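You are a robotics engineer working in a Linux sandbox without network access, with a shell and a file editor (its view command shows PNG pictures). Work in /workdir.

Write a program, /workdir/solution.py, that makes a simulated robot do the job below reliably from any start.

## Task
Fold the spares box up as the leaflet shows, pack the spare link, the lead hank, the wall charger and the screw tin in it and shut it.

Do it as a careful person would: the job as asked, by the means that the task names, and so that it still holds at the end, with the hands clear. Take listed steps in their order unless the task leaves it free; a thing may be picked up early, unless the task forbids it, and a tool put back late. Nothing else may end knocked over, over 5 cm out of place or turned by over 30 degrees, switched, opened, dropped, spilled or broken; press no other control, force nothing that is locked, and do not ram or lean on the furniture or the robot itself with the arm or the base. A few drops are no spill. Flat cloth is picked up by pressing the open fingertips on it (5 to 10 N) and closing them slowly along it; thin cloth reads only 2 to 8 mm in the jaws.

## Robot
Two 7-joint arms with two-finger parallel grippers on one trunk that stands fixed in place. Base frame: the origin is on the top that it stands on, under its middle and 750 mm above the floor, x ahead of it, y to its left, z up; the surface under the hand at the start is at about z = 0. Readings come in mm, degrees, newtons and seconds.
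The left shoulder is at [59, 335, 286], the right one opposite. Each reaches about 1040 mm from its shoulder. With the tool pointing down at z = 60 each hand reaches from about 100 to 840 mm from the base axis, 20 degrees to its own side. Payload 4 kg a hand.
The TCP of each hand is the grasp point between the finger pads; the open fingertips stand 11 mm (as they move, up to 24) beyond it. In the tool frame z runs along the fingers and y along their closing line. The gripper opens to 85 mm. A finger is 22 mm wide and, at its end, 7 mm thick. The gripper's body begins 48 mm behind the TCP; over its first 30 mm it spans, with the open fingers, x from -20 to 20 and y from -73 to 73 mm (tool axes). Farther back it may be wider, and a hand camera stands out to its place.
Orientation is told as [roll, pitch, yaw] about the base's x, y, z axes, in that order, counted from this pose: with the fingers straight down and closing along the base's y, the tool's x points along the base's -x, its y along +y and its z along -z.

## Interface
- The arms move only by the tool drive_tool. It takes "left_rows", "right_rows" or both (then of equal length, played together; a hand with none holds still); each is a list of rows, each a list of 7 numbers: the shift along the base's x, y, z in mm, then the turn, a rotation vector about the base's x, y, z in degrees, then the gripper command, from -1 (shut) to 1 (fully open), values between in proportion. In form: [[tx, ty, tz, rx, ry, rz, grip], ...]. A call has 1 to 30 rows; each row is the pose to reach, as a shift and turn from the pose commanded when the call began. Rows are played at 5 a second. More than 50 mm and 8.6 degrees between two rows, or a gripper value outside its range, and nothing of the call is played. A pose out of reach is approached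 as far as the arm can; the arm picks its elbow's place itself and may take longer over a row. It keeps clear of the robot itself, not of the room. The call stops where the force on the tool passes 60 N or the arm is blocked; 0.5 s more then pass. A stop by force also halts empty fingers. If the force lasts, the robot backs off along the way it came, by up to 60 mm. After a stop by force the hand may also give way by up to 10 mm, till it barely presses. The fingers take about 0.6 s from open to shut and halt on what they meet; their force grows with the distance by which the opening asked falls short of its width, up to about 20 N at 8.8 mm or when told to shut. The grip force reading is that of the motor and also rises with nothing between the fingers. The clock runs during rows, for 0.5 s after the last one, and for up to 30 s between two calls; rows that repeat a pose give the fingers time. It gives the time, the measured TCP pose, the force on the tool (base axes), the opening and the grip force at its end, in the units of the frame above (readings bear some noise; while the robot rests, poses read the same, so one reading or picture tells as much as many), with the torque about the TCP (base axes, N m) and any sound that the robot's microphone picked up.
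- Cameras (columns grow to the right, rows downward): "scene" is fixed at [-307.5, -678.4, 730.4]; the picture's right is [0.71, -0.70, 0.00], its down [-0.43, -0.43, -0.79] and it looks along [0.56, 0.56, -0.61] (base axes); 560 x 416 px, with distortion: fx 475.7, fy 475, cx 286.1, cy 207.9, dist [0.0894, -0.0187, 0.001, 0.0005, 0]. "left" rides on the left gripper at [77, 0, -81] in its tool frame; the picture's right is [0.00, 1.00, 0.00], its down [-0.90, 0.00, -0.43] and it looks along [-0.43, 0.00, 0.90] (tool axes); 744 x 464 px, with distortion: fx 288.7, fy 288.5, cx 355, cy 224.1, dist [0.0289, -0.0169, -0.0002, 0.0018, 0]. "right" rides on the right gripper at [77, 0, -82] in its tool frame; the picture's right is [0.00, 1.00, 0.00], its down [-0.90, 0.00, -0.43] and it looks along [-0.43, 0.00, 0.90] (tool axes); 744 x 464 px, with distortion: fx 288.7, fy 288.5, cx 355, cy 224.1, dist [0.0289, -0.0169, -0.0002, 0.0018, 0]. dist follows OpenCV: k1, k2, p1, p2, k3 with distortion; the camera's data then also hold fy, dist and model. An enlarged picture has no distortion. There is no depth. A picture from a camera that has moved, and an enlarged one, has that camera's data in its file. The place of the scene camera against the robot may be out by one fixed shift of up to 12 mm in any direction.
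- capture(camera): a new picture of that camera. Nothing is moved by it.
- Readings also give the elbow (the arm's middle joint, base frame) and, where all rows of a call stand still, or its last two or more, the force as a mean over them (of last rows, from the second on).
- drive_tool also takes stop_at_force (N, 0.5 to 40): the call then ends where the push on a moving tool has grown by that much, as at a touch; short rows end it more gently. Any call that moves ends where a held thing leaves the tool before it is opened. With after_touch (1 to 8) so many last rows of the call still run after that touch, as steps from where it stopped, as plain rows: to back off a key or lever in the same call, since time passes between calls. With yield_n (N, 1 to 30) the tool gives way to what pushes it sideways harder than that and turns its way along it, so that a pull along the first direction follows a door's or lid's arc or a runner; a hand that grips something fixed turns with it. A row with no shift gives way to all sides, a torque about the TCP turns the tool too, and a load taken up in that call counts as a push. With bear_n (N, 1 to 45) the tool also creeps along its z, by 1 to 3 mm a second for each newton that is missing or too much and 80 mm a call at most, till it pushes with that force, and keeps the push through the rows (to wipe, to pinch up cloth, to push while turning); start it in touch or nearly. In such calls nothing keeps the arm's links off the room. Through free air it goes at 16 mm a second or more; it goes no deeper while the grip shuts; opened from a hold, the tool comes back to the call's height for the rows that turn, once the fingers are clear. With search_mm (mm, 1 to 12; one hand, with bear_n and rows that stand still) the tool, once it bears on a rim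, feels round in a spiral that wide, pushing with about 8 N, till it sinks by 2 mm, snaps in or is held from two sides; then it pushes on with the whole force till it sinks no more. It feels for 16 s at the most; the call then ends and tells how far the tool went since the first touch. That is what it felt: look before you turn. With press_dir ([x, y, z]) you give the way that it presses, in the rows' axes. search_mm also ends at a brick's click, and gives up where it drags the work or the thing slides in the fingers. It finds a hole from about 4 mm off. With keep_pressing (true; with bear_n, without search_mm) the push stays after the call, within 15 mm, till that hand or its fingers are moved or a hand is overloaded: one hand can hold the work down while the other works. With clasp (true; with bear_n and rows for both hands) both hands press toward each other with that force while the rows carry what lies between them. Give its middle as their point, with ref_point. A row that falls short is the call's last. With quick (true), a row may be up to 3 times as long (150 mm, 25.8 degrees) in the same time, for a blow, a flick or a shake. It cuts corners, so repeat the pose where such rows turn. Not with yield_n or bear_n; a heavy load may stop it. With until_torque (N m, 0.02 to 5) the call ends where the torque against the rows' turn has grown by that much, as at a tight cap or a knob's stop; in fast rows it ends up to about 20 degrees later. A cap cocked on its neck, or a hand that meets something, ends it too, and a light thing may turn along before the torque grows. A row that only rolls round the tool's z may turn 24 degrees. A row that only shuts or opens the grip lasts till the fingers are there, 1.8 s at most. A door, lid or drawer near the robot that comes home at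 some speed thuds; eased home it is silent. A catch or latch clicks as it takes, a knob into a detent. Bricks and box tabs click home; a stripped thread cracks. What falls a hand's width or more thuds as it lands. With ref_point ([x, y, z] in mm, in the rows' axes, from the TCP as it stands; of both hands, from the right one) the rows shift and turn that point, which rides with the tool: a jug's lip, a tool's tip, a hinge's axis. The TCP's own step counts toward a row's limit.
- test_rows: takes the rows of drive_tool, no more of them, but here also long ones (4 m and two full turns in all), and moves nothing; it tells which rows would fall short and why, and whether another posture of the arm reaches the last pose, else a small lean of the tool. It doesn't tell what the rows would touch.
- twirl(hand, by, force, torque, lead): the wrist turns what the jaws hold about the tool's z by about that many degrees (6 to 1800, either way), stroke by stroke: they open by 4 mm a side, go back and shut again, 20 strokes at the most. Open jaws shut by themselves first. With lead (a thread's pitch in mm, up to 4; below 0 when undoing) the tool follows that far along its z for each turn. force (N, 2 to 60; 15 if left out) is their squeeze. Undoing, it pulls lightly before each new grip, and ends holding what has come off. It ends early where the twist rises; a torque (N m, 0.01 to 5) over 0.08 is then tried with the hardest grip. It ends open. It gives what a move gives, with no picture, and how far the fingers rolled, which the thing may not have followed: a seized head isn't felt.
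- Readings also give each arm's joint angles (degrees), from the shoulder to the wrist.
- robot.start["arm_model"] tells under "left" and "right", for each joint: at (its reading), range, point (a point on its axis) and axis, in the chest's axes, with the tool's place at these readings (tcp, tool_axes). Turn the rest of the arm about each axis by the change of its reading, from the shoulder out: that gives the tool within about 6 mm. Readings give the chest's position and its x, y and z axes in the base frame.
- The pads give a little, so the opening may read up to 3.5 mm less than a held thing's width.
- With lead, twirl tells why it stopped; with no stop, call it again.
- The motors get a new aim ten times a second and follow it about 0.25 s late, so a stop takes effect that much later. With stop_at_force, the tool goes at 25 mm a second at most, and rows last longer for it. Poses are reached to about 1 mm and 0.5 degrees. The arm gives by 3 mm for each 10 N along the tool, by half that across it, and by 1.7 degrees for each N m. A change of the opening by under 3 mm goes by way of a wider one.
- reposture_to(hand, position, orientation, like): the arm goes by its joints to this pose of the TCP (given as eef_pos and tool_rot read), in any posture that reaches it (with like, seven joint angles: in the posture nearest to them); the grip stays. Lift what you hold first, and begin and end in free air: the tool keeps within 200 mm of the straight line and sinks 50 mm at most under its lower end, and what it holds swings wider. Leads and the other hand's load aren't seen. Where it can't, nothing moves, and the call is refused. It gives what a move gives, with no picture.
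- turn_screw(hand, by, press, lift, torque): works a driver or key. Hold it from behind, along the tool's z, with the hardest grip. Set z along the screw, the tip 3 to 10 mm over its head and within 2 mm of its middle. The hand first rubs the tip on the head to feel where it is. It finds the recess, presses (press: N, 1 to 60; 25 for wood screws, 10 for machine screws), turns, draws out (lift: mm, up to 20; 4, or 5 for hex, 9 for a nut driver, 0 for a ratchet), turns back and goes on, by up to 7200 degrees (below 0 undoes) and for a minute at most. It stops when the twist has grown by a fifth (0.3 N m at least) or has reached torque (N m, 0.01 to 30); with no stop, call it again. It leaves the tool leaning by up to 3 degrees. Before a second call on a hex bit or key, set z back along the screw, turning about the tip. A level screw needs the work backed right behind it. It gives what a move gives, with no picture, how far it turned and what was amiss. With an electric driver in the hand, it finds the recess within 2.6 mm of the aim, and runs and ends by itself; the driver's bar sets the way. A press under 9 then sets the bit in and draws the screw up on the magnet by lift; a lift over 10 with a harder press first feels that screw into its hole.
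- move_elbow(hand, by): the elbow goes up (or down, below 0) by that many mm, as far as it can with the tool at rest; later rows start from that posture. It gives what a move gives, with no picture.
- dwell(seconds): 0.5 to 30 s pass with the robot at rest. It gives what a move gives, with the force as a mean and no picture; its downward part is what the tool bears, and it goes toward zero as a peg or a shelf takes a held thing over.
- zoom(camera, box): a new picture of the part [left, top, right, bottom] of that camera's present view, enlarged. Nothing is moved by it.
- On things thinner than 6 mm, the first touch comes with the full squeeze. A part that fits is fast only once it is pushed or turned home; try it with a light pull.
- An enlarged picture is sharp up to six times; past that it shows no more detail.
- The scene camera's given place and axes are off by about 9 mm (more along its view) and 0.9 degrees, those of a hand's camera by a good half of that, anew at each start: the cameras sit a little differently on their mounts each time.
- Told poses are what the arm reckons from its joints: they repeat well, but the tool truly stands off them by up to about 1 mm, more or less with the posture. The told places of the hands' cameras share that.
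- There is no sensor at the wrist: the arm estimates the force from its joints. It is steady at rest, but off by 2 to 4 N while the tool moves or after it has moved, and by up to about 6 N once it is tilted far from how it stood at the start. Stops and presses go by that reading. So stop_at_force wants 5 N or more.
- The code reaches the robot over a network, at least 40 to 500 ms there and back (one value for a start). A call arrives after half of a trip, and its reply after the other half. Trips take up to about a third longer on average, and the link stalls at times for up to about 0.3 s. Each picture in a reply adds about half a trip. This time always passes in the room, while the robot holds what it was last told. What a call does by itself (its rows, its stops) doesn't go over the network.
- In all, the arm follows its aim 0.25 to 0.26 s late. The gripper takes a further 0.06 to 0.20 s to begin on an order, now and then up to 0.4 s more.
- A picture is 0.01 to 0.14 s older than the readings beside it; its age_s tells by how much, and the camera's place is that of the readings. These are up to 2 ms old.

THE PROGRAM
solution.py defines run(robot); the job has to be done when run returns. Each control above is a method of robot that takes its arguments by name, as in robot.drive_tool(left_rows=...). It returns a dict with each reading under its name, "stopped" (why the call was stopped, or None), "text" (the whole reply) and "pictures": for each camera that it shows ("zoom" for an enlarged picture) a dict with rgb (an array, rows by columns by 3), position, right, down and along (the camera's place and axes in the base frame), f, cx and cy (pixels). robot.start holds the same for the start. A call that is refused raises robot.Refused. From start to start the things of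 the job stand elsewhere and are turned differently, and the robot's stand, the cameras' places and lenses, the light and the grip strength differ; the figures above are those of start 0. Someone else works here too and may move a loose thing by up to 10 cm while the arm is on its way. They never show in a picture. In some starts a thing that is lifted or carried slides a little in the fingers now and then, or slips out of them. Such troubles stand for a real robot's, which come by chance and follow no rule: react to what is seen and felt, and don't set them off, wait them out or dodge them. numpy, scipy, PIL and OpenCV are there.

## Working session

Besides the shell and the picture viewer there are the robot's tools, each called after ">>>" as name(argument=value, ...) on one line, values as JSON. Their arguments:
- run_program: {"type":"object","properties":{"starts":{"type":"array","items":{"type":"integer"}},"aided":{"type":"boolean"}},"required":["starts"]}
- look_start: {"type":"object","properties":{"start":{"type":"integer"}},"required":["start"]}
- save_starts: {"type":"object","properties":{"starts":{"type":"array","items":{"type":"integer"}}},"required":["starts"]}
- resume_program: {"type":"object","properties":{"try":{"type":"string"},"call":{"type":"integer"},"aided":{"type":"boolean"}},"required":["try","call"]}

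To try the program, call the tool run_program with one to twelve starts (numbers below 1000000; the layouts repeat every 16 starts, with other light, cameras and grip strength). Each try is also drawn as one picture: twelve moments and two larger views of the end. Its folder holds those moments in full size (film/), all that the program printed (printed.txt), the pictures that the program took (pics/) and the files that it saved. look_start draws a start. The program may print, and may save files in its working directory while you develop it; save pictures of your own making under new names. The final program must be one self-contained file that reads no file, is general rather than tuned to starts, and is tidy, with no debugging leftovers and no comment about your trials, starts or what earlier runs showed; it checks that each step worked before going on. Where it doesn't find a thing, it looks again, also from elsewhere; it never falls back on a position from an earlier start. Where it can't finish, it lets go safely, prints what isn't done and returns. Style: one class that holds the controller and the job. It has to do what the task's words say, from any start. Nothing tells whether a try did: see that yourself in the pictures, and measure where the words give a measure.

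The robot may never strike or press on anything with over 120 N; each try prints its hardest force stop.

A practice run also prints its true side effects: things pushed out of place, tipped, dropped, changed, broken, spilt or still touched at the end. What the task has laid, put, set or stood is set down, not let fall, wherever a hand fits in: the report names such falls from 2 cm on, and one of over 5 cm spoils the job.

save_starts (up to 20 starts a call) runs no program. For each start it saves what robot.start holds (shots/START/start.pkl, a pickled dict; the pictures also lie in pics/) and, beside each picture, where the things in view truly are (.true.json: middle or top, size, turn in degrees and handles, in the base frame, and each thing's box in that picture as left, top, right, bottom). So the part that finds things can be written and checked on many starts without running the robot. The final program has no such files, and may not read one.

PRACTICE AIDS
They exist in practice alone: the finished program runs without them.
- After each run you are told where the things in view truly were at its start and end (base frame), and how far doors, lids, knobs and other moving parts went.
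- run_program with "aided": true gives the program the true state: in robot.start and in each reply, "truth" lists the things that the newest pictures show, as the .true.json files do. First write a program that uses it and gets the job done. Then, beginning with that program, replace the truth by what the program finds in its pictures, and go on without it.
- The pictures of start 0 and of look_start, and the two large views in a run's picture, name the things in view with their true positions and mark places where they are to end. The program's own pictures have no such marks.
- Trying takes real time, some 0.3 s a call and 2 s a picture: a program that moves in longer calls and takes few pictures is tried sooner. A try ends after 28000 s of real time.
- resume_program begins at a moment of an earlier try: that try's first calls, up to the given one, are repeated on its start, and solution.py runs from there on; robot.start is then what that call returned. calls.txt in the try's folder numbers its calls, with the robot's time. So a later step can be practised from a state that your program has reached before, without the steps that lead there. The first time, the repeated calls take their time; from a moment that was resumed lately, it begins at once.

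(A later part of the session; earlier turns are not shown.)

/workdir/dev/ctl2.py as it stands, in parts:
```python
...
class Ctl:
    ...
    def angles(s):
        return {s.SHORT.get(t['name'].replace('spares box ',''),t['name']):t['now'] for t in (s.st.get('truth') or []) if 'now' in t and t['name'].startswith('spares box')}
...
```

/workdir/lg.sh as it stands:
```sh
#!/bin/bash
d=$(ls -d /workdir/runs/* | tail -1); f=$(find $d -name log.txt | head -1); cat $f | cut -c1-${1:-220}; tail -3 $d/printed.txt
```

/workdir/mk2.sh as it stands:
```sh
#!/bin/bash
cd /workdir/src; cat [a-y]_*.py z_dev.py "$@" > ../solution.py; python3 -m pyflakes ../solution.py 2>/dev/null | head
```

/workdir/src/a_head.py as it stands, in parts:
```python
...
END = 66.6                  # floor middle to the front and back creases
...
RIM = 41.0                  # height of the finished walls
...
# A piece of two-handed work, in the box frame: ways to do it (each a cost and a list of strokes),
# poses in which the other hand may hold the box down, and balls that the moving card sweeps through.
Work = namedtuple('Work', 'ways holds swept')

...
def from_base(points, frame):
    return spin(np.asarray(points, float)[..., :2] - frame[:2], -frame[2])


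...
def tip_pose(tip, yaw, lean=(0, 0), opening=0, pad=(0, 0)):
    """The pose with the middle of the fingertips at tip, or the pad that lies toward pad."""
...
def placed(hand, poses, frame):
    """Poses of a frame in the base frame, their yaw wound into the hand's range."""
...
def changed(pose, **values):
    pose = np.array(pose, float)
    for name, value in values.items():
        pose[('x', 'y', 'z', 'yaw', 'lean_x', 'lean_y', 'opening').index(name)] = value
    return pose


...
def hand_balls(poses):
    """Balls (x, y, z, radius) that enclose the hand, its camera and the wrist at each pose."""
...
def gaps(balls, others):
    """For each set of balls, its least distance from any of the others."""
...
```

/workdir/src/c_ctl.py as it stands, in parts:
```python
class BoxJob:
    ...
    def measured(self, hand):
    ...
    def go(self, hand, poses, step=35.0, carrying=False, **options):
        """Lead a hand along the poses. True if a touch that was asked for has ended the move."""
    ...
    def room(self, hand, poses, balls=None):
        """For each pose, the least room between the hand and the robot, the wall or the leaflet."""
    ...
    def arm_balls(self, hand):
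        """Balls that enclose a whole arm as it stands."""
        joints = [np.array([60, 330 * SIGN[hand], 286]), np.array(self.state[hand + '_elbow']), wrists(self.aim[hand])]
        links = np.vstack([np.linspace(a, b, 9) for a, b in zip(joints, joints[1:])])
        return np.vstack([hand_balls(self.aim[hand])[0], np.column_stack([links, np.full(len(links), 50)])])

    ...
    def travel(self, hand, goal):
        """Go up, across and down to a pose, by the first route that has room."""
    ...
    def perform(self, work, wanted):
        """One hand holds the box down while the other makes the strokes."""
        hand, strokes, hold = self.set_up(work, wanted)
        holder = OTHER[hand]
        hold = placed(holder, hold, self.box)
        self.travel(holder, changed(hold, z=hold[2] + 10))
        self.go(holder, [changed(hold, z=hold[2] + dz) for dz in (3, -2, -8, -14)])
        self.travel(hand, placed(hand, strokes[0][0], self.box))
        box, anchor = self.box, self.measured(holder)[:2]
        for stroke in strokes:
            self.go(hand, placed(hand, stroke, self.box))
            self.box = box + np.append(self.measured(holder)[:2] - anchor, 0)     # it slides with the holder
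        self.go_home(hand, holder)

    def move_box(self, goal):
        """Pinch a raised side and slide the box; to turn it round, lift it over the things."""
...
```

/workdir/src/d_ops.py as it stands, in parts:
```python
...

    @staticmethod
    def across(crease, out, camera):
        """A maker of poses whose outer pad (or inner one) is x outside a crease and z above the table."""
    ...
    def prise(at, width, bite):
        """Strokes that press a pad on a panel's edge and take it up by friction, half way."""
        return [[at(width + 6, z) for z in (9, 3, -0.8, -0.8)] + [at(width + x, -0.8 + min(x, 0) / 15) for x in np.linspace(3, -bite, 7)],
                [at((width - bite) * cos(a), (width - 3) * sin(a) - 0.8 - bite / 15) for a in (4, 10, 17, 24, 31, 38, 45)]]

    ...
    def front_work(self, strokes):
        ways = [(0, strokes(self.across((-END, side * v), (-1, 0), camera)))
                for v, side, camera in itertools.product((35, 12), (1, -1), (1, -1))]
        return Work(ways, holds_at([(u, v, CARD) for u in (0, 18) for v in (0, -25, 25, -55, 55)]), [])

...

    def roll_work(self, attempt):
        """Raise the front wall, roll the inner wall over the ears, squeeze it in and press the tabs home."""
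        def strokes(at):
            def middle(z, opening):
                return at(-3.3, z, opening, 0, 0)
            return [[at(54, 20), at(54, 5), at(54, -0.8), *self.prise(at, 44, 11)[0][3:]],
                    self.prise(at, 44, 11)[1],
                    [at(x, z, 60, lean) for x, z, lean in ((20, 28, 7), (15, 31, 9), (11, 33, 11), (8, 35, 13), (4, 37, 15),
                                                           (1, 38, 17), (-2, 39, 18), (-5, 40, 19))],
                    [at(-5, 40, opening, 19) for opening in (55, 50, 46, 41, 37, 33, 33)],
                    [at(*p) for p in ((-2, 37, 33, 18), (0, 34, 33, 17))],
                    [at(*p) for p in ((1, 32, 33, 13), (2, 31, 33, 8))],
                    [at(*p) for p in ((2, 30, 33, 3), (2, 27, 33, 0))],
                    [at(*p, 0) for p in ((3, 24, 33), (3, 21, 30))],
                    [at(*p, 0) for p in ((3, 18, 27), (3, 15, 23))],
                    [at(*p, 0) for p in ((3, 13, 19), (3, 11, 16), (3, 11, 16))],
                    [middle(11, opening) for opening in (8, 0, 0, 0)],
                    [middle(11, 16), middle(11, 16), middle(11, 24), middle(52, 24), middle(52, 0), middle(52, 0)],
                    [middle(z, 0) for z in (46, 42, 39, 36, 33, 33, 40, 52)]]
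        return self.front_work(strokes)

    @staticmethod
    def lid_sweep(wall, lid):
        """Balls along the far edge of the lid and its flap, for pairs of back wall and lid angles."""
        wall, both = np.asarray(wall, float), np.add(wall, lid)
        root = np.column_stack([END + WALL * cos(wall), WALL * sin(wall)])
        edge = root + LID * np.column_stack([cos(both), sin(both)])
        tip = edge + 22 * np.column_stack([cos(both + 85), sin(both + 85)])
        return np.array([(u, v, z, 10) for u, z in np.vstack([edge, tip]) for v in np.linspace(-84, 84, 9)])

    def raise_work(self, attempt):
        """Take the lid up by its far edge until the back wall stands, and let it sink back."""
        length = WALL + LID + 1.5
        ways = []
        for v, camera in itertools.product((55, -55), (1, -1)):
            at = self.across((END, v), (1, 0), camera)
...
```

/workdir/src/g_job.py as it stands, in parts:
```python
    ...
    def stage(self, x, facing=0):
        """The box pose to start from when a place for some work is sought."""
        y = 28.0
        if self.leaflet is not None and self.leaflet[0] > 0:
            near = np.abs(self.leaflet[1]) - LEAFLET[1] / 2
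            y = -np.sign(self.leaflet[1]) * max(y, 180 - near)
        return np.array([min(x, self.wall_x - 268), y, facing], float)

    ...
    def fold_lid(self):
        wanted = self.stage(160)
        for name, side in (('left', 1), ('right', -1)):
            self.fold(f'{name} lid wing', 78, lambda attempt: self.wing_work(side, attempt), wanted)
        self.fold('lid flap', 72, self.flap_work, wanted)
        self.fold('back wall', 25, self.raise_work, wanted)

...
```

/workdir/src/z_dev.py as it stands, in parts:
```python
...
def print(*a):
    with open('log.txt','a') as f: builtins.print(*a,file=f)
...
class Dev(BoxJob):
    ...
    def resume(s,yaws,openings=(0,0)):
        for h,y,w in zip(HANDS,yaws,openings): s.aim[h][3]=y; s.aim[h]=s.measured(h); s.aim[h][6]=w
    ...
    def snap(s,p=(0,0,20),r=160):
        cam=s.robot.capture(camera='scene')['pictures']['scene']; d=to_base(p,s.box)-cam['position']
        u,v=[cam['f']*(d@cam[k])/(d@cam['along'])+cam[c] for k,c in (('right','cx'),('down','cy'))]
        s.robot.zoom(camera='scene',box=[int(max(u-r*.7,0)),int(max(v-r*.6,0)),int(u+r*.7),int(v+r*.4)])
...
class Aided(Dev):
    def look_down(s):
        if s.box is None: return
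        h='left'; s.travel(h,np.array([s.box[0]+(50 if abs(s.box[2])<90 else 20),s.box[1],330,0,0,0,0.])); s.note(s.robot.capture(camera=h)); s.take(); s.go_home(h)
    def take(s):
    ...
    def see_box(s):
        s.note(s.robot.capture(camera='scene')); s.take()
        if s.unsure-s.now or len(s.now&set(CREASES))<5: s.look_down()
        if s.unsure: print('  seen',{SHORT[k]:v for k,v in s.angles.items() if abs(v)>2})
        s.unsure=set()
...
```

```bash
cd /workdir; grep -E '\| [lr] p' runs/036_start9/log.txt | cut -c1-170 | tail -60; for r in 033 034 035; do echo $r; grep -E '\| [lr] p' runs/${r}_start9/log.txt | cut -c1-170 | tail -32; done
```

```text
  153 pinch | l p(-65,32,35) e(-1.5,-0.0,0.7) F(-1,1,3) w9 g40   >> h2=72 h3=109 h1=90 eLF=90 SR=88 eRB=72 eRF=90 SL=88 eLB=70 box[223.0, 33.0, 2.0, -91.0, 0]
  154 pinch down | l p(-64,32,35) e(-1.2,-0.2,5.5) F(-4,1,22) w9 g40   >> 
  156 open | l p(-64,32,33) e(-0.3,0.2,-1.0) F(-1,-0,-1) w16 g0   >> h2=77 h3=102
  157 open | l p(-64,32,33) e(-0.3,0.1,-0.3) F(-1,-0,-1) w30 g0   >> 
  159 up | l p(-64,32,78) e(-0.3,-0.0,-0.7) F(-1,0,0) w0 g31   >> h2=79 h3=100
  160 top42 | l p(-64,32,66) e(-1.1,-0.1,-0.4) F(-2,0,1) w0 g31   >> 
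  162 top39 | l p(-64,32,65) e(-0.7,-0.1,1.8) F(-2,0,8) w0 g30   heard: click, click >> h2=81 h3=97
  163 top36 | l p(-64,32,65) e(-0.7,-0.1,4.6) F(-2,2,17) w0 g30   >> 
  164 top33 | l p(-64,32,64) e(-0.6,-0.3,6.9) F(-2,3,24) w0 g30   >> h2=86 h3=93
  165 top50 | l p(-64,32,73) e(-0.5,-0.4,-0.7) F(-2,0,-0) w0 g31   >> 
033
  116 stand | l p(-81,32,47) e(-2.8,-0.4,-0.3) F(-8,-0,0) w61 g4 el(144,151,657)  >> h3=43 h1=18 h2=25
  117 low32,29 | l p(-76,32,50) e(-5.3,-0.2,-0.0) F(-13,1,5) w62 g7 el(154,159,658)  >> h2=33 h1=22
  118 low24,27 | l p(-66,32,48) e(-3.6,-0.3,-0.3) F(-9,-0,4) w62 g5 el(160,158,657)  >> h3=37 h1=19 h2=76
  119 low18,21 | l p(-59,32,42) e(-2.5,0.2,-0.0) F(-7,0,4) w61 g4 el(164,152,653)  >> h3=30 eLF=89 h1=12 h2=110 SR=75 SL=76
  120 low16,18 | l p(-57,32,40) e(-2.6,-0.2,0.3) F(-7,-1,5) w61 g4 el(164,149,651)  >> eLF=91 h1=9 h2=118
  122 rel | l p(-93,32,21) e(-0.9,-0.1,0.2) F(0,-0,5) w61 g1 el(120,111,640)  >> h2=59 h3=20 h1=6 eLF=70
  124 press | l p(-75,32,20) e(-6.5,0.0,-0.2) F(-14,1,3) w62 g8 el(144,117,639)  >> h2=80
  126 lift | l p(-73,32,30) e(-5.7,0.3,-1.6) F(-12,1,-2) w62 g6 el(150,131,646)  >> h1=19 h2=71
  127 lift | l p(-68,33,39) e(-4.3,0.7,-1.4) F(-10,1,-0) w62 g6 el(157,144,651)  >> h1=33 h2=66
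  128 lift | l p(-63,33,46) e(-3.3,0.5,-1.9) F(-8,1,-1) w61 g4 el(162,155,655)  >> h2=60 h1=47 eLF=72 SL=74
  129 push15,29,60,10 | l p(-59,32,52) e(-3.5,0.5,-1.1) F(-9,1,2) w62 g5 el(125,150,660)  >> h1=57 eLF=76 SR=72 SL=71
  130 push8,31,60,16 | l p(-53,32,56) e(-2.5,-0.1,-1.5) F(-7,2,-0) w61 g3 el(82,139,660)  >> h2=58 h1=69 eLF=81
  131 push1,33,60,22 | l p(-49,32,61) e(-1.8,-0.1,-1.1) F(-6,1,-3) w61 g2 el(41,130,656)  >> h2=50 h1=82 eLF=95
  132 push-5,34,60,22 | l p(-44,32,61) e(-2.7,-0.3,-1.6) F(-8,2,-2) w61 g3 el(45,131,656)  >> h3=19 h2=47 h1=91 eLF=107
  133 push-9,34,60,22 | l p(-40,32,61) e(-3.3,-0.2,-1.8) F(-10,2,-2) w62 g4 el(47,130,656)  >> h2=44 h1=96 eLF=115
  135 close | l p(-43,32,61) e(-2.1,-0.2,-1.5) F(-6,3,-1) w53 g4 el(44,131,656)  >> h2=46 h1=98 eLF=123 eRF=125
  136 close | l p(-47,32,62) e(-1.9,0.0,-1.1) F(-4,1,0) w49 g16 el(39,132,656)  >> h3=21 h1=96 eLF=120 eRF=119
  138 close | l p(-51,32,62) e(-2.6,-0.1,-0.8) F(-5,3,2) w48 g34 el(41,132,657)  >> h3=31 h2=44 h1=90 eLF=109 eRF=108
  139 tuck-7,31,38,16 | l p(-50,32,60) e(-2.0,-0.0,1.7) F(-3,1,12) w46 g36 el(91,145,662)  >> h3=52 h2=32 eRF=107
  141 tuck-4,28,38,10 | l p(-49,32,58) e(-0.8,-0.2,4.4) F(-0,1,17) w44 g20 el(134,159,663)  >> h3=68 h2=21 eLF=106 eRF=104
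  142 tuck-1,25,38,4 | l p(-49,32,54) e(-1.1,-0.3,4.4) F(-4,1,19) w43 g18 el(180,172,657)  >> h3=65 h2=26 h1=85 eLF=100 eRF=98
  143 tuck1,21,38,0 | l p(-50,31,48) e(-0.9,-0.7,4.1) F(-3,2,16) w43 g15 el(209,178,649)  >> h3=60 h2=31 h1=84
  144 tuck1,17,38,0 | l p(-50,31,44) e(-1.1,-0.9,3.8) F(-4,0,16) w43 g14 el(209,173,647)  >> h3=58 h2=34 eLF=98 eRF=96
  145 tuck1,13,38,0 | l p(-51,31,40) e(-1.4,-1.1,3.8) F(-4,1,16) w43 g15 el(209,167,644)  >> h1=82
  146 tuck1,12,32,0 | l p(-54,31,39) e(-1.9,-1.2,3.5) F(-5,0,14) w41 g33 el(210,167,644)  >> h3=69 h2=27 h1=78 eLF=90 eRF=88
  148 tuck1,12,26,0 | l p(-57,31,38) e(-2.1,-1.0,2.4) F(-5,0,12) w42 g34 el(207,164,644)  >> h3=74 h2=25 h1=73 eLF=83 eRF=83 SL=73
  149 tuck1,12,20,0 | l p(-61,31,39) e(-2.9,-0.9,2.4) F(-5,-1,12) w36 g24 el(206,164,644)  >> h2=23 h3=53 h1=77
  150 tuck1,12,15,0 | l p(-63,31,38) e(-2.1,-0.9,1.9) F(-4,-0,12) w35 g22 el(203,162,644)  >> h3=55 h1=75
  156 pinch | l p(-66,31,38) e(-2.2,-0.6,1.6) F(-6,-1,12) w35 g20 el(201,160,644)  >> h2=25 h1=71 box[227.0, 33.0, 1.0, -92.0, 0]
  159 open | l p(-66,31,38) e(-2.6,-0.6,1.9) F(-8,-1,12) w34 g22 el(199,160,644)  >> h2=22 h3=53
  161 open | l p(-65,31,38) e(-2.1,-0.6,1.9) F(-6,1,10) w35 g11 el(198,158,644)  >> h2=34 h3=44 eLF=82
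  162 up | l p(-64,32,71) e(-0.4,-0.2,-49.1) F(-0,-1,1) w38 g3 el(192,198,663) stopped in row 3 (left hand): the held thing left the tool; the commanded pose is now the m
034
  102 hold | r p(7,-33,26) e(0.1,0.2,13.6) F(-4,-9,36) w0 g30 el(300,-185,600)  >> SR=73 eRB=72 eRF=72 eLB=70 SL=73 eLF=70 box[222.0, 31.0, 1.0, -90.0, 0]
  106  | l p(-93,59,109) e(-1.0,-0.4,-1.1) F(-0,1,0) w60 g0 el(141,247,690)  >> 
  109 down | l p(-124,32,21) e(-0.6,0.3,0.2) F(0,-0,4) w60 g1 el(91,106,640)  >> 
  110 press | l p(-118,33,20) e(-6.2,1.2,-0.4) F(-15,1,3) w62 g8 el(103,107,640)  >> 
  112 curl | l p(-97,34,56) e(-6.3,1.9,1.3) F(-13,5,10) w62 g9 el(144,160,662)  >> h3=39 h2=21 box[225.0, 31.0, 1.0, -91.0, 0]
  114 rel | l p(-125,32,24) e(-0.5,-0.3,-0.5) F(0,-0,1) w60 g0 el(93,109,643)  >> h3=16 h2=7
  116 stand | l p(-81,32,47) e(-2.6,-0.2,-0.2) F(-8,0,-0) w61 g4 el(148,152,657)  >> h3=43 h1=17 h2=25
  117 low32,29 | l p(-75,32,50) e(-4.5,-0.0,0.1) F(-12,1,4) w62 g7 el(157,159,658)  >> h1=21 h2=38
  118 low24,27 | l p(-65,32,48) e(-3.0,-0.2,-0.3) F(-9,-0,3) w62 g5 el(163,158,656)  >> h3=36 h1=18 h2=78
  119 low18,21 | l p(-59,32,42) e(-2.7,0.3,0.1) F(-8,0,5) w62 g4 el(167,153,652)  >> h3=29 eLF=89 h1=12 h2=109 SR=75 eRF=89 SL=76
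  120 low16,18 | l p(-57,32,40) e(-2.5,0.0,0.3) F(-7,-1,5) w61 g4 el(167,149,651)  >> eLF=91 h1=9 h2=118 eRF=91
  122 rel | l p(-93,32,20) e(-0.3,0.2,-0.0) F(-0,-0,6) w61 g1 el(124,112,640)  >> h2=59 h3=20 h1=6 eLF=70 eRF=72
  124 press | l p(-75,32,20) e(-6.4,-0.1,-0.2) F(-14,0,3) w62 g8 el(145,117,639)  >> h2=80
  126 lift | l p(-72,32,30) e(-5.4,0.4,-1.7) F(-12,-0,-2) w62 g5 el(152,132,645)  >> h1=20 h2=71
  127 lift | l p(-68,33,39) e(-4.1,0.7,-1.5) F(-9,2,-1) w62 g5 el(158,144,651)  >> h1=33 h2=67
  128 lift | l p(-63,33,45) e(-3.1,0.5,-2.0) F(-7,1,-1) w61 g4 el(164,155,654)  >> h2=60 h1=47 eLF=72 SL=74
  129 push15,31,60,10 | l p(-58,32,53) e(-2.7,0.3,-1.6) F(-6,2,-2) w61 g2 el(123,151,661)  >> h1=60 eLF=77 SR=72 eRF=77 SL=71
  130 push8,35,60,16 | l p(-52,33,60) e(-1.2,0.5,-1.5) F(-5,1,-5) w61 g2 el(85,145,663)  >> h2=55 h1=73 eLF=84 eRF=84
  132 push1,39,60,22 | l p(-48,32,67) e(-1.0,0.3,-1.0) F(-5,1,-4) w61 g2 el(50,139,660)  >> h2=49 h1=84 eLF=97 eRF=96
  133 push-5,41,60,24 | l p(-43,32,69) e(-0.8,-0.1,-1.9) F(-6,2,-4) w61 g3 el(42,136,659)  >> h3=18 h2=46 h1=92 eLF=109 eRF=109
  134 push-9,42,60,24 | l p(-39,32,71) e(-1.0,-0.4,-0.5) F(-5,1,1) w61 g2 el(45,139,660)  >> h1=95 eLF=113 SR=73 eRF=112 SL=73
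  135 close | l p(-44,31,72) e(-0.7,-0.6,0.1) F(-3,2,3) w50 g2 el(42,140,661)  >> h3=17
  136 close | l p(-48,31,72) e(-1.0,-0.6,0.6) F(-2,1,3) w43 g1 el(40,139,660)  >> h2=48 eLF=111 eRF=110
  137 close | l p(-52,31,70) e(-0.7,-0.8,0.2) F(-2,2,4) w34 g1 el(38,138,660)  >> SR=75 SL=74
  139 tuck-6,42,34,17 | l p(-51,31,70) e(-0.0,-0.8,0.5) F(-1,1,2) w34 g0 el(84,154,667)  >> h3=24 h2=50 h1=92 eLF=109 eRF=109
  140 tuck-2,41,34,10 | l p(-51,31,69) e(1.0,-0.9,2.4) F(2,1,8) w34 g1 el(133,172,669)  >> h3=32 h1=89 eLF=106 eRF=106
  141 tuck2,38,34,3 | l p(-49,31,67) e(3.7,-1.0,5.3) F(5,1,15) w35 g4 el(176,187,664)  >> h3=46 h2=44 SL=76
  142 tuck3,33,34,0 | l p(-46,31,63) e(6.1,-1.0,6.7) F(8,3,20) w35 g6 el(196,191,659)  >> h3=56 h2=38 h1=93 eLF=110 SR=78 eRF=110 SL=78
  144 tuck3,27,34,0 | l p(-47,31,61) e(5.6,-1.0,10.7) F(7,5,30) w36 g9 el(194,187,658)  >> h3=60 SL=80
  145 tuck3,21,34,0 | l p(-48,31,58) e(4.8,-1.1,14.2) F(4,4,41) w36 g10 el(191,183,658)  >> h3=69 h2=32 SR=80
  146 tuck3,16,30,0 | l p(-50,31,56) e(4.9,-1.3,16.7) F(5,6,48) w33 g15 el(190,180,657)  >> h3=87 h2=22 eLF=104 eRF=104 SL=81
  147 tuck2,12,26,0 | l p(-55,32,36) e(1.0,-0.0,0.6) F(0,-0,2) w29 g1 el(199,159,644) stopped in row 2 (left hand): the held thing left the tool; the commanded pose is no
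035
  119 low18,21 | l p(-59,32,43) e(-3.2,-0.2,0.3) F(-9,0,4) w62 g4   >> h3=29 eLF=90 h1=13 h2=109 SR=76 eRF=90 SL=76
  120 low16,18 | l p(-57,32,39) e(-2.8,-0.4,0.1) F(-8,-1,5) w61 g4   >> eLF=92 h1=9 h2=118 eRF=92
  122 rel | l p(-93,32,21) e(-0.3,-0.0,0.4) F(-0,-0,4) w60 g1   >> h2=60 h3=20 h1=7 eLF=70 eRF=72
  124 press | l p(-75,32,20) e(-6.9,-0.2,-0.6) F(-14,-0,5) w62 g8   >> h2=79
  126 lift | l p(-72,32,30) e(-5.5,0.2,-1.6) F(-12,-0,-1) w62 g6   >> h1=21 h2=71
  127 lift | l p(-68,32,39) e(-3.9,0.4,-1.1) F(-9,2,-1) w62 g4   >> h1=35 h2=66
  128 lift | l p(-62,32,46) e(-2.9,0.5,-1.5) F(-6,1,-2) w61 g3   >> h2=60 h1=49 eLF=72 SR=74 eRF=73 SL=73
  129 push15,31,60,10 | l p(-57,32,54) e(-2.1,0.5,-1.4) F(-6,1,-2) w61 g2   >> h1=61 eLF=77 SR=71 eRF=78 SL=70 box[226.0, 32.0, 1.0, -91.0, 0]
  130 push8,35,60,16 | l p(-52,32,60) e(-1.0,0.4,-1.8) F(-5,2,-4) w61 g2   >> h2=54 h1=74 eLF=86 eRF=85
  131 push1,39,60,22 | l p(-48,32,66) e(-1.3,-0.4,-1.4) F(-5,2,-4) w61 g2   >> h2=49 h1=84 eLF=97 eRF=97
  132 push-5,41,60,24 | l p(-44,31,69) e(-1.8,-0.5,-1.2) F(-6,1,-2) w61 g3   >> h3=18 h2=46 h1=91 eLF=107 eRF=106
  133 push-9,42,60,24 | l p(-40,31,71) e(-1.7,-0.5,-0.6) F(-6,2,0) w61 g3   >> h1=95 eLF=112 SR=73 eRF=112 SL=72
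  134 close | l p(-44,32,72) e(-0.9,-0.3,0.3) F(-3,3,1) w50 g2   >> 
  136 close | l p(-48,32,71) e(-0.6,-0.4,0.3) F(-2,3,2) w43 g2   >> 
  137 close | l p(-52,31,71) e(-0.4,-0.6,0.4) F(-2,3,4) w34 g1   >> h2=48 SR=75 SL=74
  138 tuck(-40, 51, 34, 12) | l p(-47,31,71) e(0.6,-0.5,0.4) F(-2,1,2) w34 g0   >> h3=24
  140 tuck(-40, 46, 34, 0) | l p(-42,31,71) e(1.3,-0.7,1.7) F(-1,0,8) w34 g1   >> h3=32 h2=47 SR=77 eLF=115 eRF=114 SL=76
  141 tuck(-40, 44, 40) | l p(-45,31,69) e(1.3,-0.8,2.3) F(1,0,9) w40 g1   >> h3=34
  142 tuck(-40, 42, 46) | l p(-48,31,66) e(2.0,-1.1,2.7) F(2,-0,10) w47 g2   >> h2=48
  143 tuck(-38, 36, 44) | l p(-48,31,63) e(2.6,-0.9,5.3) F(2,2,17) w45 g4   >> h3=45 h2=44 SR=78 SL=78
  145 tuck(-36, 29, 42) | l p(-46,31,60) e(5.9,-1.1,8.6) F(6,4,26) w45 g8   >> h3=53 h2=41
  146 tuck(-33, 22, 39) | l p(-46,31,58) e(7.1,-0.9,13.4) F(10,6,36) w42 g12   >> h3=64 h2=35 eLF=112 SR=80 eRF=112 SL=80
  147 tuck(-29, 16, 34) | l p(-48,31,56) e(6.2,-0.9,17.1) F(7,7,48) w38 g14   >> h3=76 h2=29 h1=93 eLF=109 SR=82 eRF=109 SL=82
  148 tuck(-24, 12, 28) | l p(-51,31,54) e(5.8,-1.0,18.7) F(8,7,53) w34 g21   >> h3=95 h2=18 eLF=104 eRF=103
  150 tuck(-19, 10, 22)* | l p(-57,31,34) e(-0.8,-0.5,-1.7) F(1,-0,2) w23 g1  stopped in row 2 (left hand): the held thing left the tool;  >> h2=78 h3=78 h1=88 eLF=89 SR=
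  151 tuck(-19, 10, 22) | l p(-58,32,35) e(0.2,-0.1,0.5) F(3,-2,2) w22 g2   >> h2=80
  152 tuck(-14, 10, 16) | l p(-61,32,34) e(-0.1,-0.1,-0.1) F(3,-2,0) w18 g6   >> h2=83 h3=81 box[224.0, 33.0, 2.0, -91.0, 0]
  154 pinch | l p(-63,32,36) e(-0.2,0.1,-0.5) F(-2,0,-2) w9 g38   >> h2=72 h3=108 h1=90
  157 open | l p(-63,32,37) e(0.0,-0.2,0.3) F(-1,-1,0) w16 g0   >> h2=78 h3=101
  158 open | l p(-63,32,35) e(0.0,0.1,-0.2) F(-0,-1,1) w30 g0   >> 
  159 up | l p(-63,32,120) e(-0.1,0.4,-0.4) F(-1,1,-1) w30 g0   >> h3=100 h2=79
  160 up | r p(8,-32,114) e(3.1,1.6,13.8) F(-0,-1,2) w0 g28   >> 
```

View /workdir/runs/056_start9/pics/221_zoom.png

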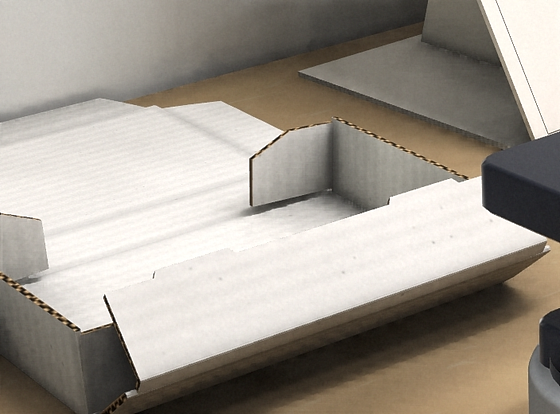

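```bash
cd /workdir; grep -nE ' (38|39|40)[0-9]\.[0-9] s' runs/056_start9/calls.txt; cat > src/t9.py <<'E'
def run(robot):
    c=Aided(robot); c.resume((270,-180),(16,0)); c.leaflet=np.array([368,-372,3.]); c.wall_x=490
    c.aim['right'][2]-=14
    c.take(); print(c.box, c.aim, c.angles)
    c.box=np.array([237.6,31.6,-2.1]); 
    at=c.across((-END,35),(-1,0),1)
    def g(*ps): c.go('left',placed('left',np.array(ps),c.box))
    def mid(z,w,x=-4.5): return at(x,z,w,0,0)
    print(placed('left',mid(11,16),c.box))
    for w in (12,8,4,0): g(mid(11,w),mid(11,w))
    g(mid(8,0),mid(6,0))
    g(mid(6,13),mid(6,13))
    g(mid(6,0),mid(6,0),mid(6,0))
    g(mid(6,13),mid(6,13))
    g(mid(9,13),mid(12,13),mid(12,0),mid(12,0),mid(12,0))
    g(mid(9,0),mid(6,0),mid(5,0))
    g(mid(6,16),mid(6,16))
    g(mid(11, 24), mid(52, 24), mid(52, 0), mid(52, 0))
    for z in (44,41,38,35,33,50): g(mid(z,0,-3.3))
    c.snap((-40,0,20),100)
E
./mk2.sh t9.py
```

```text
163:163 381.8 s drive_tool
164:164 383.9 s drive_tool
165:165 386.3 s drive_tool
166:166 388.4 s drive_tool
167:167 389.8 s drive_tool
168:168 390.7 s drive_tool
169:169 391.9 s drive_tool
170:170 393.1 s drive_tool
171:171 394.7 s drive_tool
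172:172 396.2 s drive_tool
173:173 397.1 s drive_tool
174:174 398.5 s drive_tool
175:175 400.0 s drive_tool
176:176 403.8 s drive_tool
177:177 406.1 s drive_tool
```

```bash
cd /workdir; python3 - <<'E'
p='src/d_ops.py'; s=open(p).read()
a=s.index('    def roll_work'); b=s.index('    @staticmethod\n    def lid_sweep')
s=s[:a]+'''    def roll_work(self, attempt):
        """Raise the front wall, roll the inner wall over the ears and pinch the two together."""
        def strokes(at):
            return [[at(54, 20), at(54, 5), at(54, -0.8), *self.prise(at, 44, 11)[0][3:]],
                    self.prise(at, 44, 11)[1],
                    [at(x, z, 60, lean) for x, z, lean in ((20, 28, 7), (15, 31, 9), (11, 33, 11), (8, 35, 13), (4, 37, 15),
                                                           (1, 38, 17), (-2, 39, 18), (-5, 40, 19))],
                    [at(-5, 40, opening, 19) for opening in (55, 50, 46, 41, 37, 33, 33)],
                    [at(*p) for p in ((-2, 37, 33, 18), (0, 34, 33, 17), (1, 32, 33, 13), (2, 31, 33, 8))],
                    [at(*p) for p in ((2, 30, 33, 3), (2, 27, 33, 0), (2, 24, 33, 0), (2, 21, 30, 0))],
                    [at(*p, 0) for p in ((2, 18, 27), (2, 15, 23), (2, 13, 19), (2, 12, 16))],
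                    [at(2, 12, 12, 0), at(1, 12, 8, 0)],
                    [at(-4.5, 12, 0, 0)] * 3]
        return self.front_work(strokes)._replace(then=self.press_tabs)

    def press_tabs(self, hand, presser):
        """While one hand pinches the front wall, the other presses on its top till the tabs click."""
        u, v = from_base(self.measured(hand), self.box)
        poses = placed(presser, np.array([tip_pose([u - 1, -np.sign(v) * far, RIM], yaw, (0, -np.sign(v) * lean))
                                          for far in (50, 70) for yaw in range(0, 360, 90) for lean in (0, 7, 14, -7)]), self.box)
        rooms = np.minimum(self.room(presser, poses), gaps(hand_balls(poses), self.arm_balls(hand)))
        press = poses[np.argmax(np.minimum(rooms, 14) - 0.4 * np.hypot(poses[:, 4], poses[:, 5]))]
        self.travel(presser, changed(press, z=press[2] + 12))
        self.heard = ''
        self.go(presser, [changed(press, z=press[2] + dz) for dz in (4, 0, -4, -8)])
        pinch = self.aim[hand]
        for _ in range(3):
            if self.heard.count('click') < 2:
                self.go(hand, [changed(pinch, opening=self.state[hand + '_gripper_width'] + 3)] * 2)
                self.go(hand, [pinch, pinch, changed(pinch, z=pinch[2] - 4)])
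        self.go(hand, [changed(pinch, opening=16)] * 2)
        self.go(presser, [changed(press, z=press[2] + dz) for dz in (-10, -10, 0, 12)])
        self.go(hand, [changed(pinch, opening=26), changed(pinch, opening=26, z=pinch[2] + 45)])

'''+s[b:]
open(p,'w').write(s)
p='src/a_head.py'; s=open(p).read()
s=s.replace("""# poses in which the other hand may hold the box down, and balls that the moving card sweeps through.
Work = namedtuple('Work', 'ways holds swept')""","""# poses in which the other hand may hold the box down, balls that the moving card sweeps through,
# and what both hands do after the strokes.
Work = namedtuple('Work', 'ways holds swept then', defaults=((), None))""")
open(p,'w').write(s)
p='src/c_ctl.py'; s=open(p).read()
s=s.replace("""# it slides with the holder
""","""# it slides with the holder
        if work.then:
            work.then(hand, holder)
""")
open(p,'w').write(s)
E
cat > src/t9.py <<'E'
def run(robot):
    c=Aided(robot); c.resume((0,0)); c.leaflet=np.array([368,-372,3.]); c.wall_x=490
    c.box=np.array([230.6,29.4,-1.4]); c.look_down(); wanted=c.stage(222)
    c.clear_table=lambda *a: False
    try: c.perform(c.roll_work(0),wanted)
    finally: c.unsure={'front wall'}; c.snap((-40,0,20),100)
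    c.see_box()
    print('calls',c.calls)
    if c.angles['front wall']>85:
        c.fold_lid(); c.snap((40,0,20),160)
E
./mk2.sh t9.py; sed -n 150,160p runs/056_start9/calls.txt
```

```text
150 341.5 s drive_tool
151 346.3 s drive_tool
152 351.0 s drive_tool
153 351.9 s drive_tool
154 352.1 s capture
155 354.6 s drive_tool
156 354.8 s capture
157 357.3 s drive_tool
158 365.3 s drive_tool
159 367.9 s drive_tool
160 369.4 s drive_tool
```

>>> resume_program(try="056_start9", call=157, aided=true)

```text
start 9: the program crashed; ended at 752 s after 150 calls; force stops 0; side effects: none; picture: runs/057_start9/film.png
truly, at the start (base frame, mm): spares box middle [200.0, -16.0, 2.0], turned -96.0 degrees; spare link middle [132.0, 222.0, 8.0], turned 3.0 degrees; spares box inside top [201.0, -16.0, 3.0], turned -96.0 degrees; lead hank middle [270.0, 171.0, 11.0], turned -3.0 degrees; wall charger middle [55.0, -198.0, 11.0], turned -120.0 degrees; screw tin middle [130.0, -263.0, 9.0], turned -68.0 degrees; box leaflet middle [368.0, -372.0, 133.0], turned -87.0 degrees; spares box right lid wing middle [357.0, -139.0, 2.0], turned to 0.0 degrees (shut 90.0, open 0.0); spares box left lid wing middle [379.0, 72.0, 2.0], turned to 0.0 degrees (shut 90.0, open 0.0); spares box left back ear middle [296.0, 90.0, 2.0], turned to 0.0 degrees (shut 90.0, open 0.0); spares box right back ear middle [272.0, -140.0, 2.0], turned to 0.0 degrees (shut 90.0, open 0.0); spares box lid flap middle [441.0, -41.0, 2.0], turned to 0.0 degrees (shut 90.0, open 0.0); spares box lid middle [365.0, -33.0, 2.0], turned to -0.0 degrees (shut 90.0, open 0.0); spares box back wall middle [285.0, -25.0, 2.0], turned to -0.0 degrees (shut 90.0, open 0.0); spares box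 left side middle [212.0, 99.0, 2.0], turned to 0.0 degrees (shut 90.0, open 0.0); spares box right side middle [188.0, -131.0, 2.0], turned to 0.0 degrees (shut 90.0, open 0.0)
truly, at the end (base frame, mm): spares box middle [153.0, 13.0, 2.0], turned -88.0 degrees; spare link middle [132.0, 222.0, 8.0], turned 3.0 degrees; spares box inside top [154.0, 13.0, 3.0], turned -88.0 degrees; lead hank middle [280.0, 150.0, 11.0], turned -2.0 degrees; wall charger middle [55.0, -198.0, 11.0], turned -120.0 degrees; screw tin middle [130.0, -263.0, 9.0], turned -68.0 degrees; box leaflet middle [368.0, -372.0, 133.0], turned -87.0 degrees; spares box left lid wing middle [289.0, 110.0, 70.0], turned to 90.7 degrees (shut 90.0, open 0.0); spares box right lid wing middle [296.0, -73.0, 70.0], turned to 91.1 degrees (shut 90.0, open 0.0); spares box lid flap middle [337.0, 20.0, 109.0], turned to 91.1 degrees (shut 90.0, open 0.0); spares box lid middle [300.0, 19.0, 58.0], turned to 16.1 degrees (shut 90.0, open 0.0); spares box left back ear middle [213.0, 91.0, 21.0], turned to 90.6 degrees (shut 90.0, open 0.0); spares box right back ear middle [219.0, -59.0, 20.0], turned to 89.5 degrees (shut 90.0, open 0.0); spares box left side middle [149.0, 110.0, 21.0], turned to 88.5 degrees (shut 90.0, open 0.0); spares box right side middle [156.0, -83.0, 21.0], turned to 89.9 degrees (shut 90.0, open 0.0); spares box back wall middle [237.0, 16.0, 10.0], turned to 24.9 degrees (shut 90.0, open 0.0)
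truly, parts that move: spares box right lid wing turns from 90 (shut) to 0 (open) degrees: 0 at the start, 0 to 172 on the way, 91.1 at the end; spares box left lid wing turns from 90 (shut) to 0 (open) degrees: 0 at the start, 0 to 172 on the way, 90.7 at the end; spares box left back ear turns from 90 (shut) to 0 (open) degrees: 0 at the start, -43.5 to 172 on the way, 90.6 at the end; spares box right back ear turns from 90 (shut) to 0 (open) degrees: 0 at the start, -43.3 to 172 on the way, 89.5 at the end; spares box lid flap turns from 90 (shut) to 0 (open) degrees: 0 at the start, 0 to 172 on the way, 91.1 at the end; spares box lid turns from 90 (shut) to 0 (open) degrees: -0 at the start, -0.2 to 47.5 on the way, 16.1 at the end; spares box back wall turns from 90 (shut) to 0 (open) degrees: -0 at the start, -0.4 to 61.9 on the way, 24.9 at the end; spares box left side turns from 90 (shut) to 0 (open) degrees: 0 at the start, 0 to 92.6 on the way, 88.5 at the end
Traceback (most recent call last):
  File "solution.py", line 1010, in run
    c.fold_lid(); c.snap((40,0,20),160)
    ~~~~~~~~~~^^
  File "solution.py", line 887, in fold_lid
    self.fold('back wall', 25, self.raise_work, wanted)
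    ~~~~~~~~~^^^^^^^^^^^^^^^^^^^^^^^^^^^^^^^^^^^^^^^^^^
  File "solution.py", line 867, in fold
    self.until(f'fold the {name}', done, act)
    ~~~~~~~~~~^^^^^^^^^^^^^^^^^^^^^^^^^^^^^^^
  File "solution.py", line 964, in until
    print('==',what,'call',s.calls); return super().until(what,*a)
                                            ~~~~~~~~~~~~~^^^^^^^^^
  File "solution.py", line 841, in until
    raise Trouble(f'could not {what}')
<run_path>.Trouble: could not fold the back wall
```

```bash
cd /workdir; ./lg.sh 200
```

```text
 360 l p(49,1,330) e(-1,0,0) F(-1,0,1) w0 g30   >> SL=83 SR=84 eLB=91 eLF=77 eRB=90 eRF=71 h3=80 box[230.6  29.4  -1.4]
  cast left start [-92.3  35.   41.4 270.   -4.8   0.   60. ] hold [ 24.6  -3.3  26.  180.   16.   -8.    0. ] box [230.6  29.4  -1.4] cpu 2.5
 372 r p(24,-2,36) e(-0,1,-0) F(-1,-1,0) w0 g32   >> 
 374 r p(24,-3,28) e(-1,0,16) F(-3,-9,40) w0 g30   >> 
 383 l p(-92,35,42) e(0,0,1) F(0,0,1) w60 g0   >> 
 386 l p(-80,37,21) e(-8,2,1) F(-17,-0,4) w63 g9   >> h3=84 box[232.6  30.6  -2.1]
 388 l p(-68,38,49) e(-6,3,0) F(-11,4,1) w62 g6   >> SR=80 eRF=74 h1=40 h2=3 box[235.4  31.8  -2.6]
 391 l p(-41,35,66) e(-2,0,-1) F(-9,-0,-5) w61 g3   >> eLF=100 eRF=97 h1=92 h3=80
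 394 l p(-54,36,67) e(-1,1,-0) F(-3,0,-1) w34 g1   >> SL=81 eLF=90 eRF=90 box[239.2  31.6  -3. ]
 396 l p(-55,36,57) e(1,1,1) F(0,2,4) w33 g1   >> h1=84 h3=110
 398 l p(-52,35,45) e(1,0,1) F(2,0,5) w30 g1   >> SL=84 SR=84 h1=90 h2=7 h3=129
 400 l p(-55,35,40) e(6,0,4) F(10,3,10) w20 g15   >> h2=29 h3=126
 402 l p(-58,35,37) e(5,-0,1) F(11,2,4) w13 g19   >> SL=86 SR=86 h2=46 h3=124
 403 l p(-59,35,36) e(3,-0,-0) F(8,1,1) w9 g35   >> h2=56
 410 r p(-61,-76,76) e(-1,-0,-1) F(-1,-1,0) w0 g32   >> h3=121 box[236.4  33.   -1.6]
 412 r p(-60,-76,69) e(-0,-0,12) F(-4,-8,40) w0 g30   >> h2=59
 413 l p(-61,35,36) e(1,0,-0) F(3,1,1) w12 g1   >> h2=69 h3=105
 414 l p(-62,36,36) e(-0,1,4) F(1,2,16) w9 g40   >> h3=110
 416 l p(-62,35,36) e(-0,0,-0) F(1,-1,1) w12 g0  heard: click, click >> SL=88 SR=88 h2=80 h3=99
 418 l p(-62,36,36) e(-0,1,3) F(-1,0,11) w9 g40   >> 
 419 l p(-62,36,36) e(0,1,-0) F(0,-1,1) w16 g0   >> h2=82
 420 r p(-60,-76,75) e(-0,-1,-1) F(-1,-2,-1) w0 g32   >> 
 422 l p(-62,35,81) e(0,0,-0) F(1,-1,-1) w26 g0   >> 
  seen {'h1': 89.3, 'h2': 81.3, 'h3': 97.5, 'SL': 88.6, 'eLF': 89.5, 'eLB': 90.8, 'SR': 88.6, 'eRF': 89.5, 'eRB': 89.7}
calls 38
== fold the left lid wing call 38
  cast left start [176.   97.7  30.4   0.    0.    4.8  60. ] hold [185.  -53.4  26.9 315.    0.   -8.    0. ] box [235.9  33.6  -1.2] cpu 0.3
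 452 r p(185,-53,36) e(-0,0,-1) F(-0,0,-0) w0 g32   >> 
 454 r p(185,-53,27) e(-0,-0,14) F(-7,-5,31) w0 g30   >> 
 457 l p(176,98,31) e(-0,0,0) F(1,-1,0) w60 g0   >> 
 460 l p(177,90,19) e(1,14,-0) F(0,21,6) w63 g12   >> 
 462 l p(176,83,38) e(0,10,0) F(-1,17,6) w62 g9   >> WL=38 box[236.4  29.7  -0.8]
 463 l p(176,104,25) e(0,1,-1) F(0,-1,1) w46 g0   >> WL=16
 466 l p(177,75,43) e(1,2,1) F(1,5,2) w47 g2   >> WL=82
 468 l p(177,51,27) e(1,1,4) F(-0,2,11) w47 g2   >> WL=172
 470 l p(177,85,68) e(1,-0,1) F(1,-0,0) w46 g0   >> WL=91
  seen {'h1': 89.3, 'h2': 81.2, 'h3': 97.5, 'SL': 88.6, 'eLF': 89.5, 'eLB': 90.8, 'WL': 90.8, 'SR': 88.6, 'eRF': 89.5, 'eRB': 89.7}
== fold the right lid wing call 51
  cast right start [160.  -97.7  30.4   0.    0.   -4.8  60. ] hold [165.   53.4  26.9  45.    0.    8.    0. ] box [236.4  29.7  -0.8] cpu 0.3
 481 l p(165,53,37) e(-0,0,-0) F(-1,-0,1) w0 g32   >> 
 483 l p(165,53,26) e(0,0,13) F(-6,5,31) w0 g30   >> 
 486 r p(160,-98,29) e(-0,-0,-1) F(-0,-1,0) w61 g0   >> 
 490 r p(160,-90,20) e(0,-13,0) F(-1,-23,8) w64 g13   >> 
 492 r p(159,-84,35) e(-1,-11,-2) F(-1,-19,3) w63 g10   >> WR=30 box[236.7  32.6  -1.2]
 494 r p(160,-104,26) e(-0,-0,0) F(-1,-0,-0) w46 g0   >> WR=11
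 496 r p(160,-74,42) e(0,-2,-0) F(-0,-6,1) w47 g2   >> WR=81
 499 r p(160,-51,28) e(0,-0,5) F(-2,-2,12) w47 g3   >> WR=172
 501 r p(160,-86,66) e(-0,-1,-0) F(-0,0,0) w46 g0   >> WR=91
  seen {'h1': 89.3, 'h2': 81.2, 'h3': 97.5, 'SL': 88.6, 'eLF': 89.5, 'eLB': 90.7, 'WL': 90.8, 'SR': 88.6, 'eRF': 89.5, 'eRB': 89.7, 'WR': 91.3}
== fold the lid flap call 64
  move box [236.6  32.4  -1.4] -> [160.  28.   0.]
 513 l p(34,-99,36) e(-1,0,-1) F(1,-1,1) w36 g0   >> 
 515 l p(36,-97,36) e(1,-0,-0) F(1,-1,1) w3 g34   >> 
 519 l p(-39,-102,36) e(0,-0,-0) F(1,-0,0) w3 g35   >>  box[160.3  27.1  -0.1]
 520 l p(35,-99,36) e(0,0,-0) F(0,0,-0) w36 g0   >> 
  cast left start [234.9  30.   30.4 -90.    4.8   0.   60. ] hold [156.7 -53.3  26.7   0.   -8.   -8.    0. ] box [160.4  27.3  -0.2] cpu 1.3
 528 r p(156,-53,36) e(-1,0,-1) F(-1,-1,0) w0 g32   >> 
 529 r p(157,-54,27) e(-0,-0,15) F(-5,-8,36) w0 g30   >> 
 543 l p(235,30,30) e(0,0,0) F(0,-1,2) w60 g0   >> 
 546 l p(220,36,22) e(15,6,2) F(23,7,0) w63 g11   >>  box[155.5  21.4   2.7]
 548 l p(213,35,41) e(10,5,3) F(14,7,3) w62 g8   >> flap=42 box[153.5  18.9   3.7]
 549 l p(241,31,25) e(0,1,-0) F(0,0,1) w46 g0   >> flap=17
 552 l p(213,29,47) e(5,-1,3) F(8,-1,2) w47 g4   >> flap=68
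 554 l p(188,29,27) e(4,-1,5) F(4,-0,11) w47 g3   >> flap=172
 556 l p(221,31,68) e(0,1,0) F(-0,0,-0) w46 g0   >> flap=91
  seen {'h1': 89.3, 'h2': 81.1, 'h3': 97.7, 'flap': 91.0, 'SL': 88.6, 'eLF': 89.5, 'eLB': 90.7, 'WL': 90.8, 'SR': 90.0, 'eRF': 89.5, 'eRB': 89.6, 'WR': 91.2}
== fold the back wall call 86
  cast right start [211.8 -55.   33.4  90.    4.8   0.   60. ] hold [-23.4  50.   26.9 135.   -8.    0.    0. ] box [155.   18.3   3.7] cpu 0.2
 576 l p(-23,51,37) e(0,1,-0) F(1,-0,0) w0 g33   >>  box[155.2  18.2   3.5]
 578 l p(-23,50,27) e(1,-0,14) F(1,5,46) w0 g30   >> 
 589 r p(211,-55,33) e(-0,-0,-1) F(0,-1,-1) w60 g0   >> 
 591 r p(198,-56,23) e(7,-1,1) F(10,-2,-1) w62 g6   >> 
 593 r p(176,-56,99) e(1,-1,-1) F(2,-2,-1) w60 g2   >> BW=18 lid=15
 596 r p(31,-55,172) e(-0,-0,-1) F(1,-2,1) w60 g1   >> BW=56 flap=89 lid=48
 599 r p(178,-55,116) e(0,-0,-0) F(1,-1,0) w60 g0   >> BW=22 lid=20
  seen {'h1': 89.3, 'h2': 80.9, 'h3': 97.9, 'BW': 22.3, 'lid': 19.9, 'flap': 88.5, 'SL': 88.6, 'eLF': 89.5, 'eLB': 90.7, 'WL': 90.7, 'SR': 89.9, 'eRF': 89.5, 'eRB': 89.6, 'WR': 91.2}
  cast right start [211.8 -55.   33.4  90.    4.8   0.   60. ] hold [-23.4  50.   26.9 135.   -8.    0.    0. ] box [154.4  17.    3.3] cpu 0.3
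 622 l p(-23,51,36) e(0,1,-1) F(0,-0,1) w0 g32   >> 
 624 l p(-23,50,27) e(1,-0,14) F(1,5,46) w0 g30   >> 
 634 r p(211,-56,33) e(-1,-1,-1) F(-0,-1,0) w60 g0   >> BW=1 flap=93 lid=9 box[154.2  16.4   3. ]
 636 r p(197,-56,23) e(6,-1,1) F(11,-2,2) w62 g5   >> lid=3
 639 r p(175,-56,98) e(-0,-1,-1) F(1,-0,-2) w60 g0   >> BW=16 lid=18
 642 r p(31,-55,172) e(-0,0,-1) F(1,0,1) w60 g1   >> BW=60 lid=42
 644 r p(178,-56,116) e(-0,-1,-1) F(-0,-1,0) w60 g0   >> BW=24 lid=17
  seen {'h1': 89.3, 'h2': 80.7, 'h3': 98.0, 'BW': 23.8, 'lid': 16.9, 'flap': 91.1, 'SL': 88.5, 'eLF': 89.5, 'eLB': 90.7, 'WL': 90.7, 'SR': 89.9, 'eRF': 89.5, 'eRB': 89.6, 'WR': 91.2}
  cast right start [211.8 -55.   33.4  90.    4.8   0.   60. ] hold [-23.4  50.   26.9 135.   -8.    0.    0. ] box [153.9  15.6   3. ] cpu 0.3
 668 l p(-23,51,36) e(0,1,-0) F(1,1,2) w0 g33   >> 
 669 l p(-23,50,27) e(0,-0,14) F(2,5,46) w0 g30   >> 
 680 r p(211,-56,32) e(-1,-1,-2) F(-1,-1,0) w60 g0   >> BW=2 lid=7 box[153.6  14.9   2.7]
 682 r p(197,-55,23) e(6,-0,1) F(10,-2,0) w62 g6   >> BW=0 lid=3
 685 r p(174,-55,99) e(-1,-0,-1) F(-1,-1,-1) w60 g0   >> BW=17 lid=18
 688 r p(31,-56,172) e(-0,-1,-1) F(1,-1,0) w60 g1   >> BW=61 lid=41
 690 r p(177,-55,116) e(-1,-0,-1) F(-1,-1,-1) w60 g0   >> BW=25 lid=17
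  seen {'h1': 89.3, 'h2': 80.6, 'h3': 98.1, 'BW': 24.5, 'lid': 16.5, 'flap': 91.1, 'SL': 88.5, 'eLF': 89.5, 'eLB': 90.6, 'WL': 90.7, 'SR': 89.9, 'eRF': 89.5, 'eRB': 89.5, 'WR': 91.2}
  cast right start [211.8 -55.   33.4  90.    4.8   0.   60. ] hold [-23.4  50.   26.9 135.   -8.    0.    0. ] box [153.4  14.2   2.6] cpu 0.3
 714 l p(-23,51,37) e(0,1,0) F(1,1,1) w0 g32   >> 
 715 l p(-23,50,27) e(1,0,14) F(2,5,46) w0 g30   >> 
 726 r p(211,-55,33) e(-1,0,-1) F(0,-0,-1) w60 g0   >> BW=2 lid=6
 728 r p(197,-56,23) e(6,-1,1) F(10,-1,0) w62 g5   >> BW=0 lid=3
 730 r p(174,-55,98) e(-1,-0,-1) F(-0,-0,-2) w60 g0   >> BW=17 lid=18
 733 r p(31,-55,172) e(-0,-0,-1) F(0,0,-0) w60 g0   >> BW=62 lid=40 box[152.7  13.4   2.2]
 736 r p(178,-55,116) e(0,-0,-1) F(-1,-2,-1) w60 g0   >> BW=25 lid=16
 745 r p(162,-312,329) e(-1,0,-1) F(0,0,-1) w0 g32   >> h2=80
  seen {'h1': 89.3, 'h2': 80.5, 'h3': 98.2, 'BW': 24.9, 'lid': 16.1, 'flap': 91.1, 'SL': 88.5, 'eLF': 89.5, 'eLB': 90.6, 'WL': 90.7, 'SR': 89.9, 'eRF': 89.5, 'eRB': 89.5, 'WR': 91.1}
  File "solution.py", line 841, in until
    raise Trouble(f'could not {what}')
<run_path>.Trouble: could not fold the back wall
```

```bash
cd /workdir; ls pics dev | head -80; ls runs/00[1-3]*/pics | head -40
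```

```text
dev:
base.py
ctl.py
ctl2.py
e1.py
e10.py
e11.py
e12.py
e13.py
e14.py
e15.py
e2.py
e3.py
e4.py
e5.py
e6.py
e7.py
e8.py
e9.py
ops.py
ops2.py
true_local.json
true_pose.json

pics:
runs/002_start2/pics:
000_left.json
000_left.png
000_right.json
000_right.png
000_scene.json
000_scene.png

runs/003_start8/pics:
000_left.json
000_left.png
000_right.json
000_right.png
000_scene.json
000_scene.png
001_scene.json
001_scene.png
002_zoom.json
002_zoom.png
003_zoom.json
003_zoom.png
004_zoom.json
004_zoom.png
005_zoom.json
005_zoom.png
007_right.json
007_right.png
008_left.json
008_left.png
009_zoom.json
009_zoom.png
010_zoom.json
010_zoom.png
```

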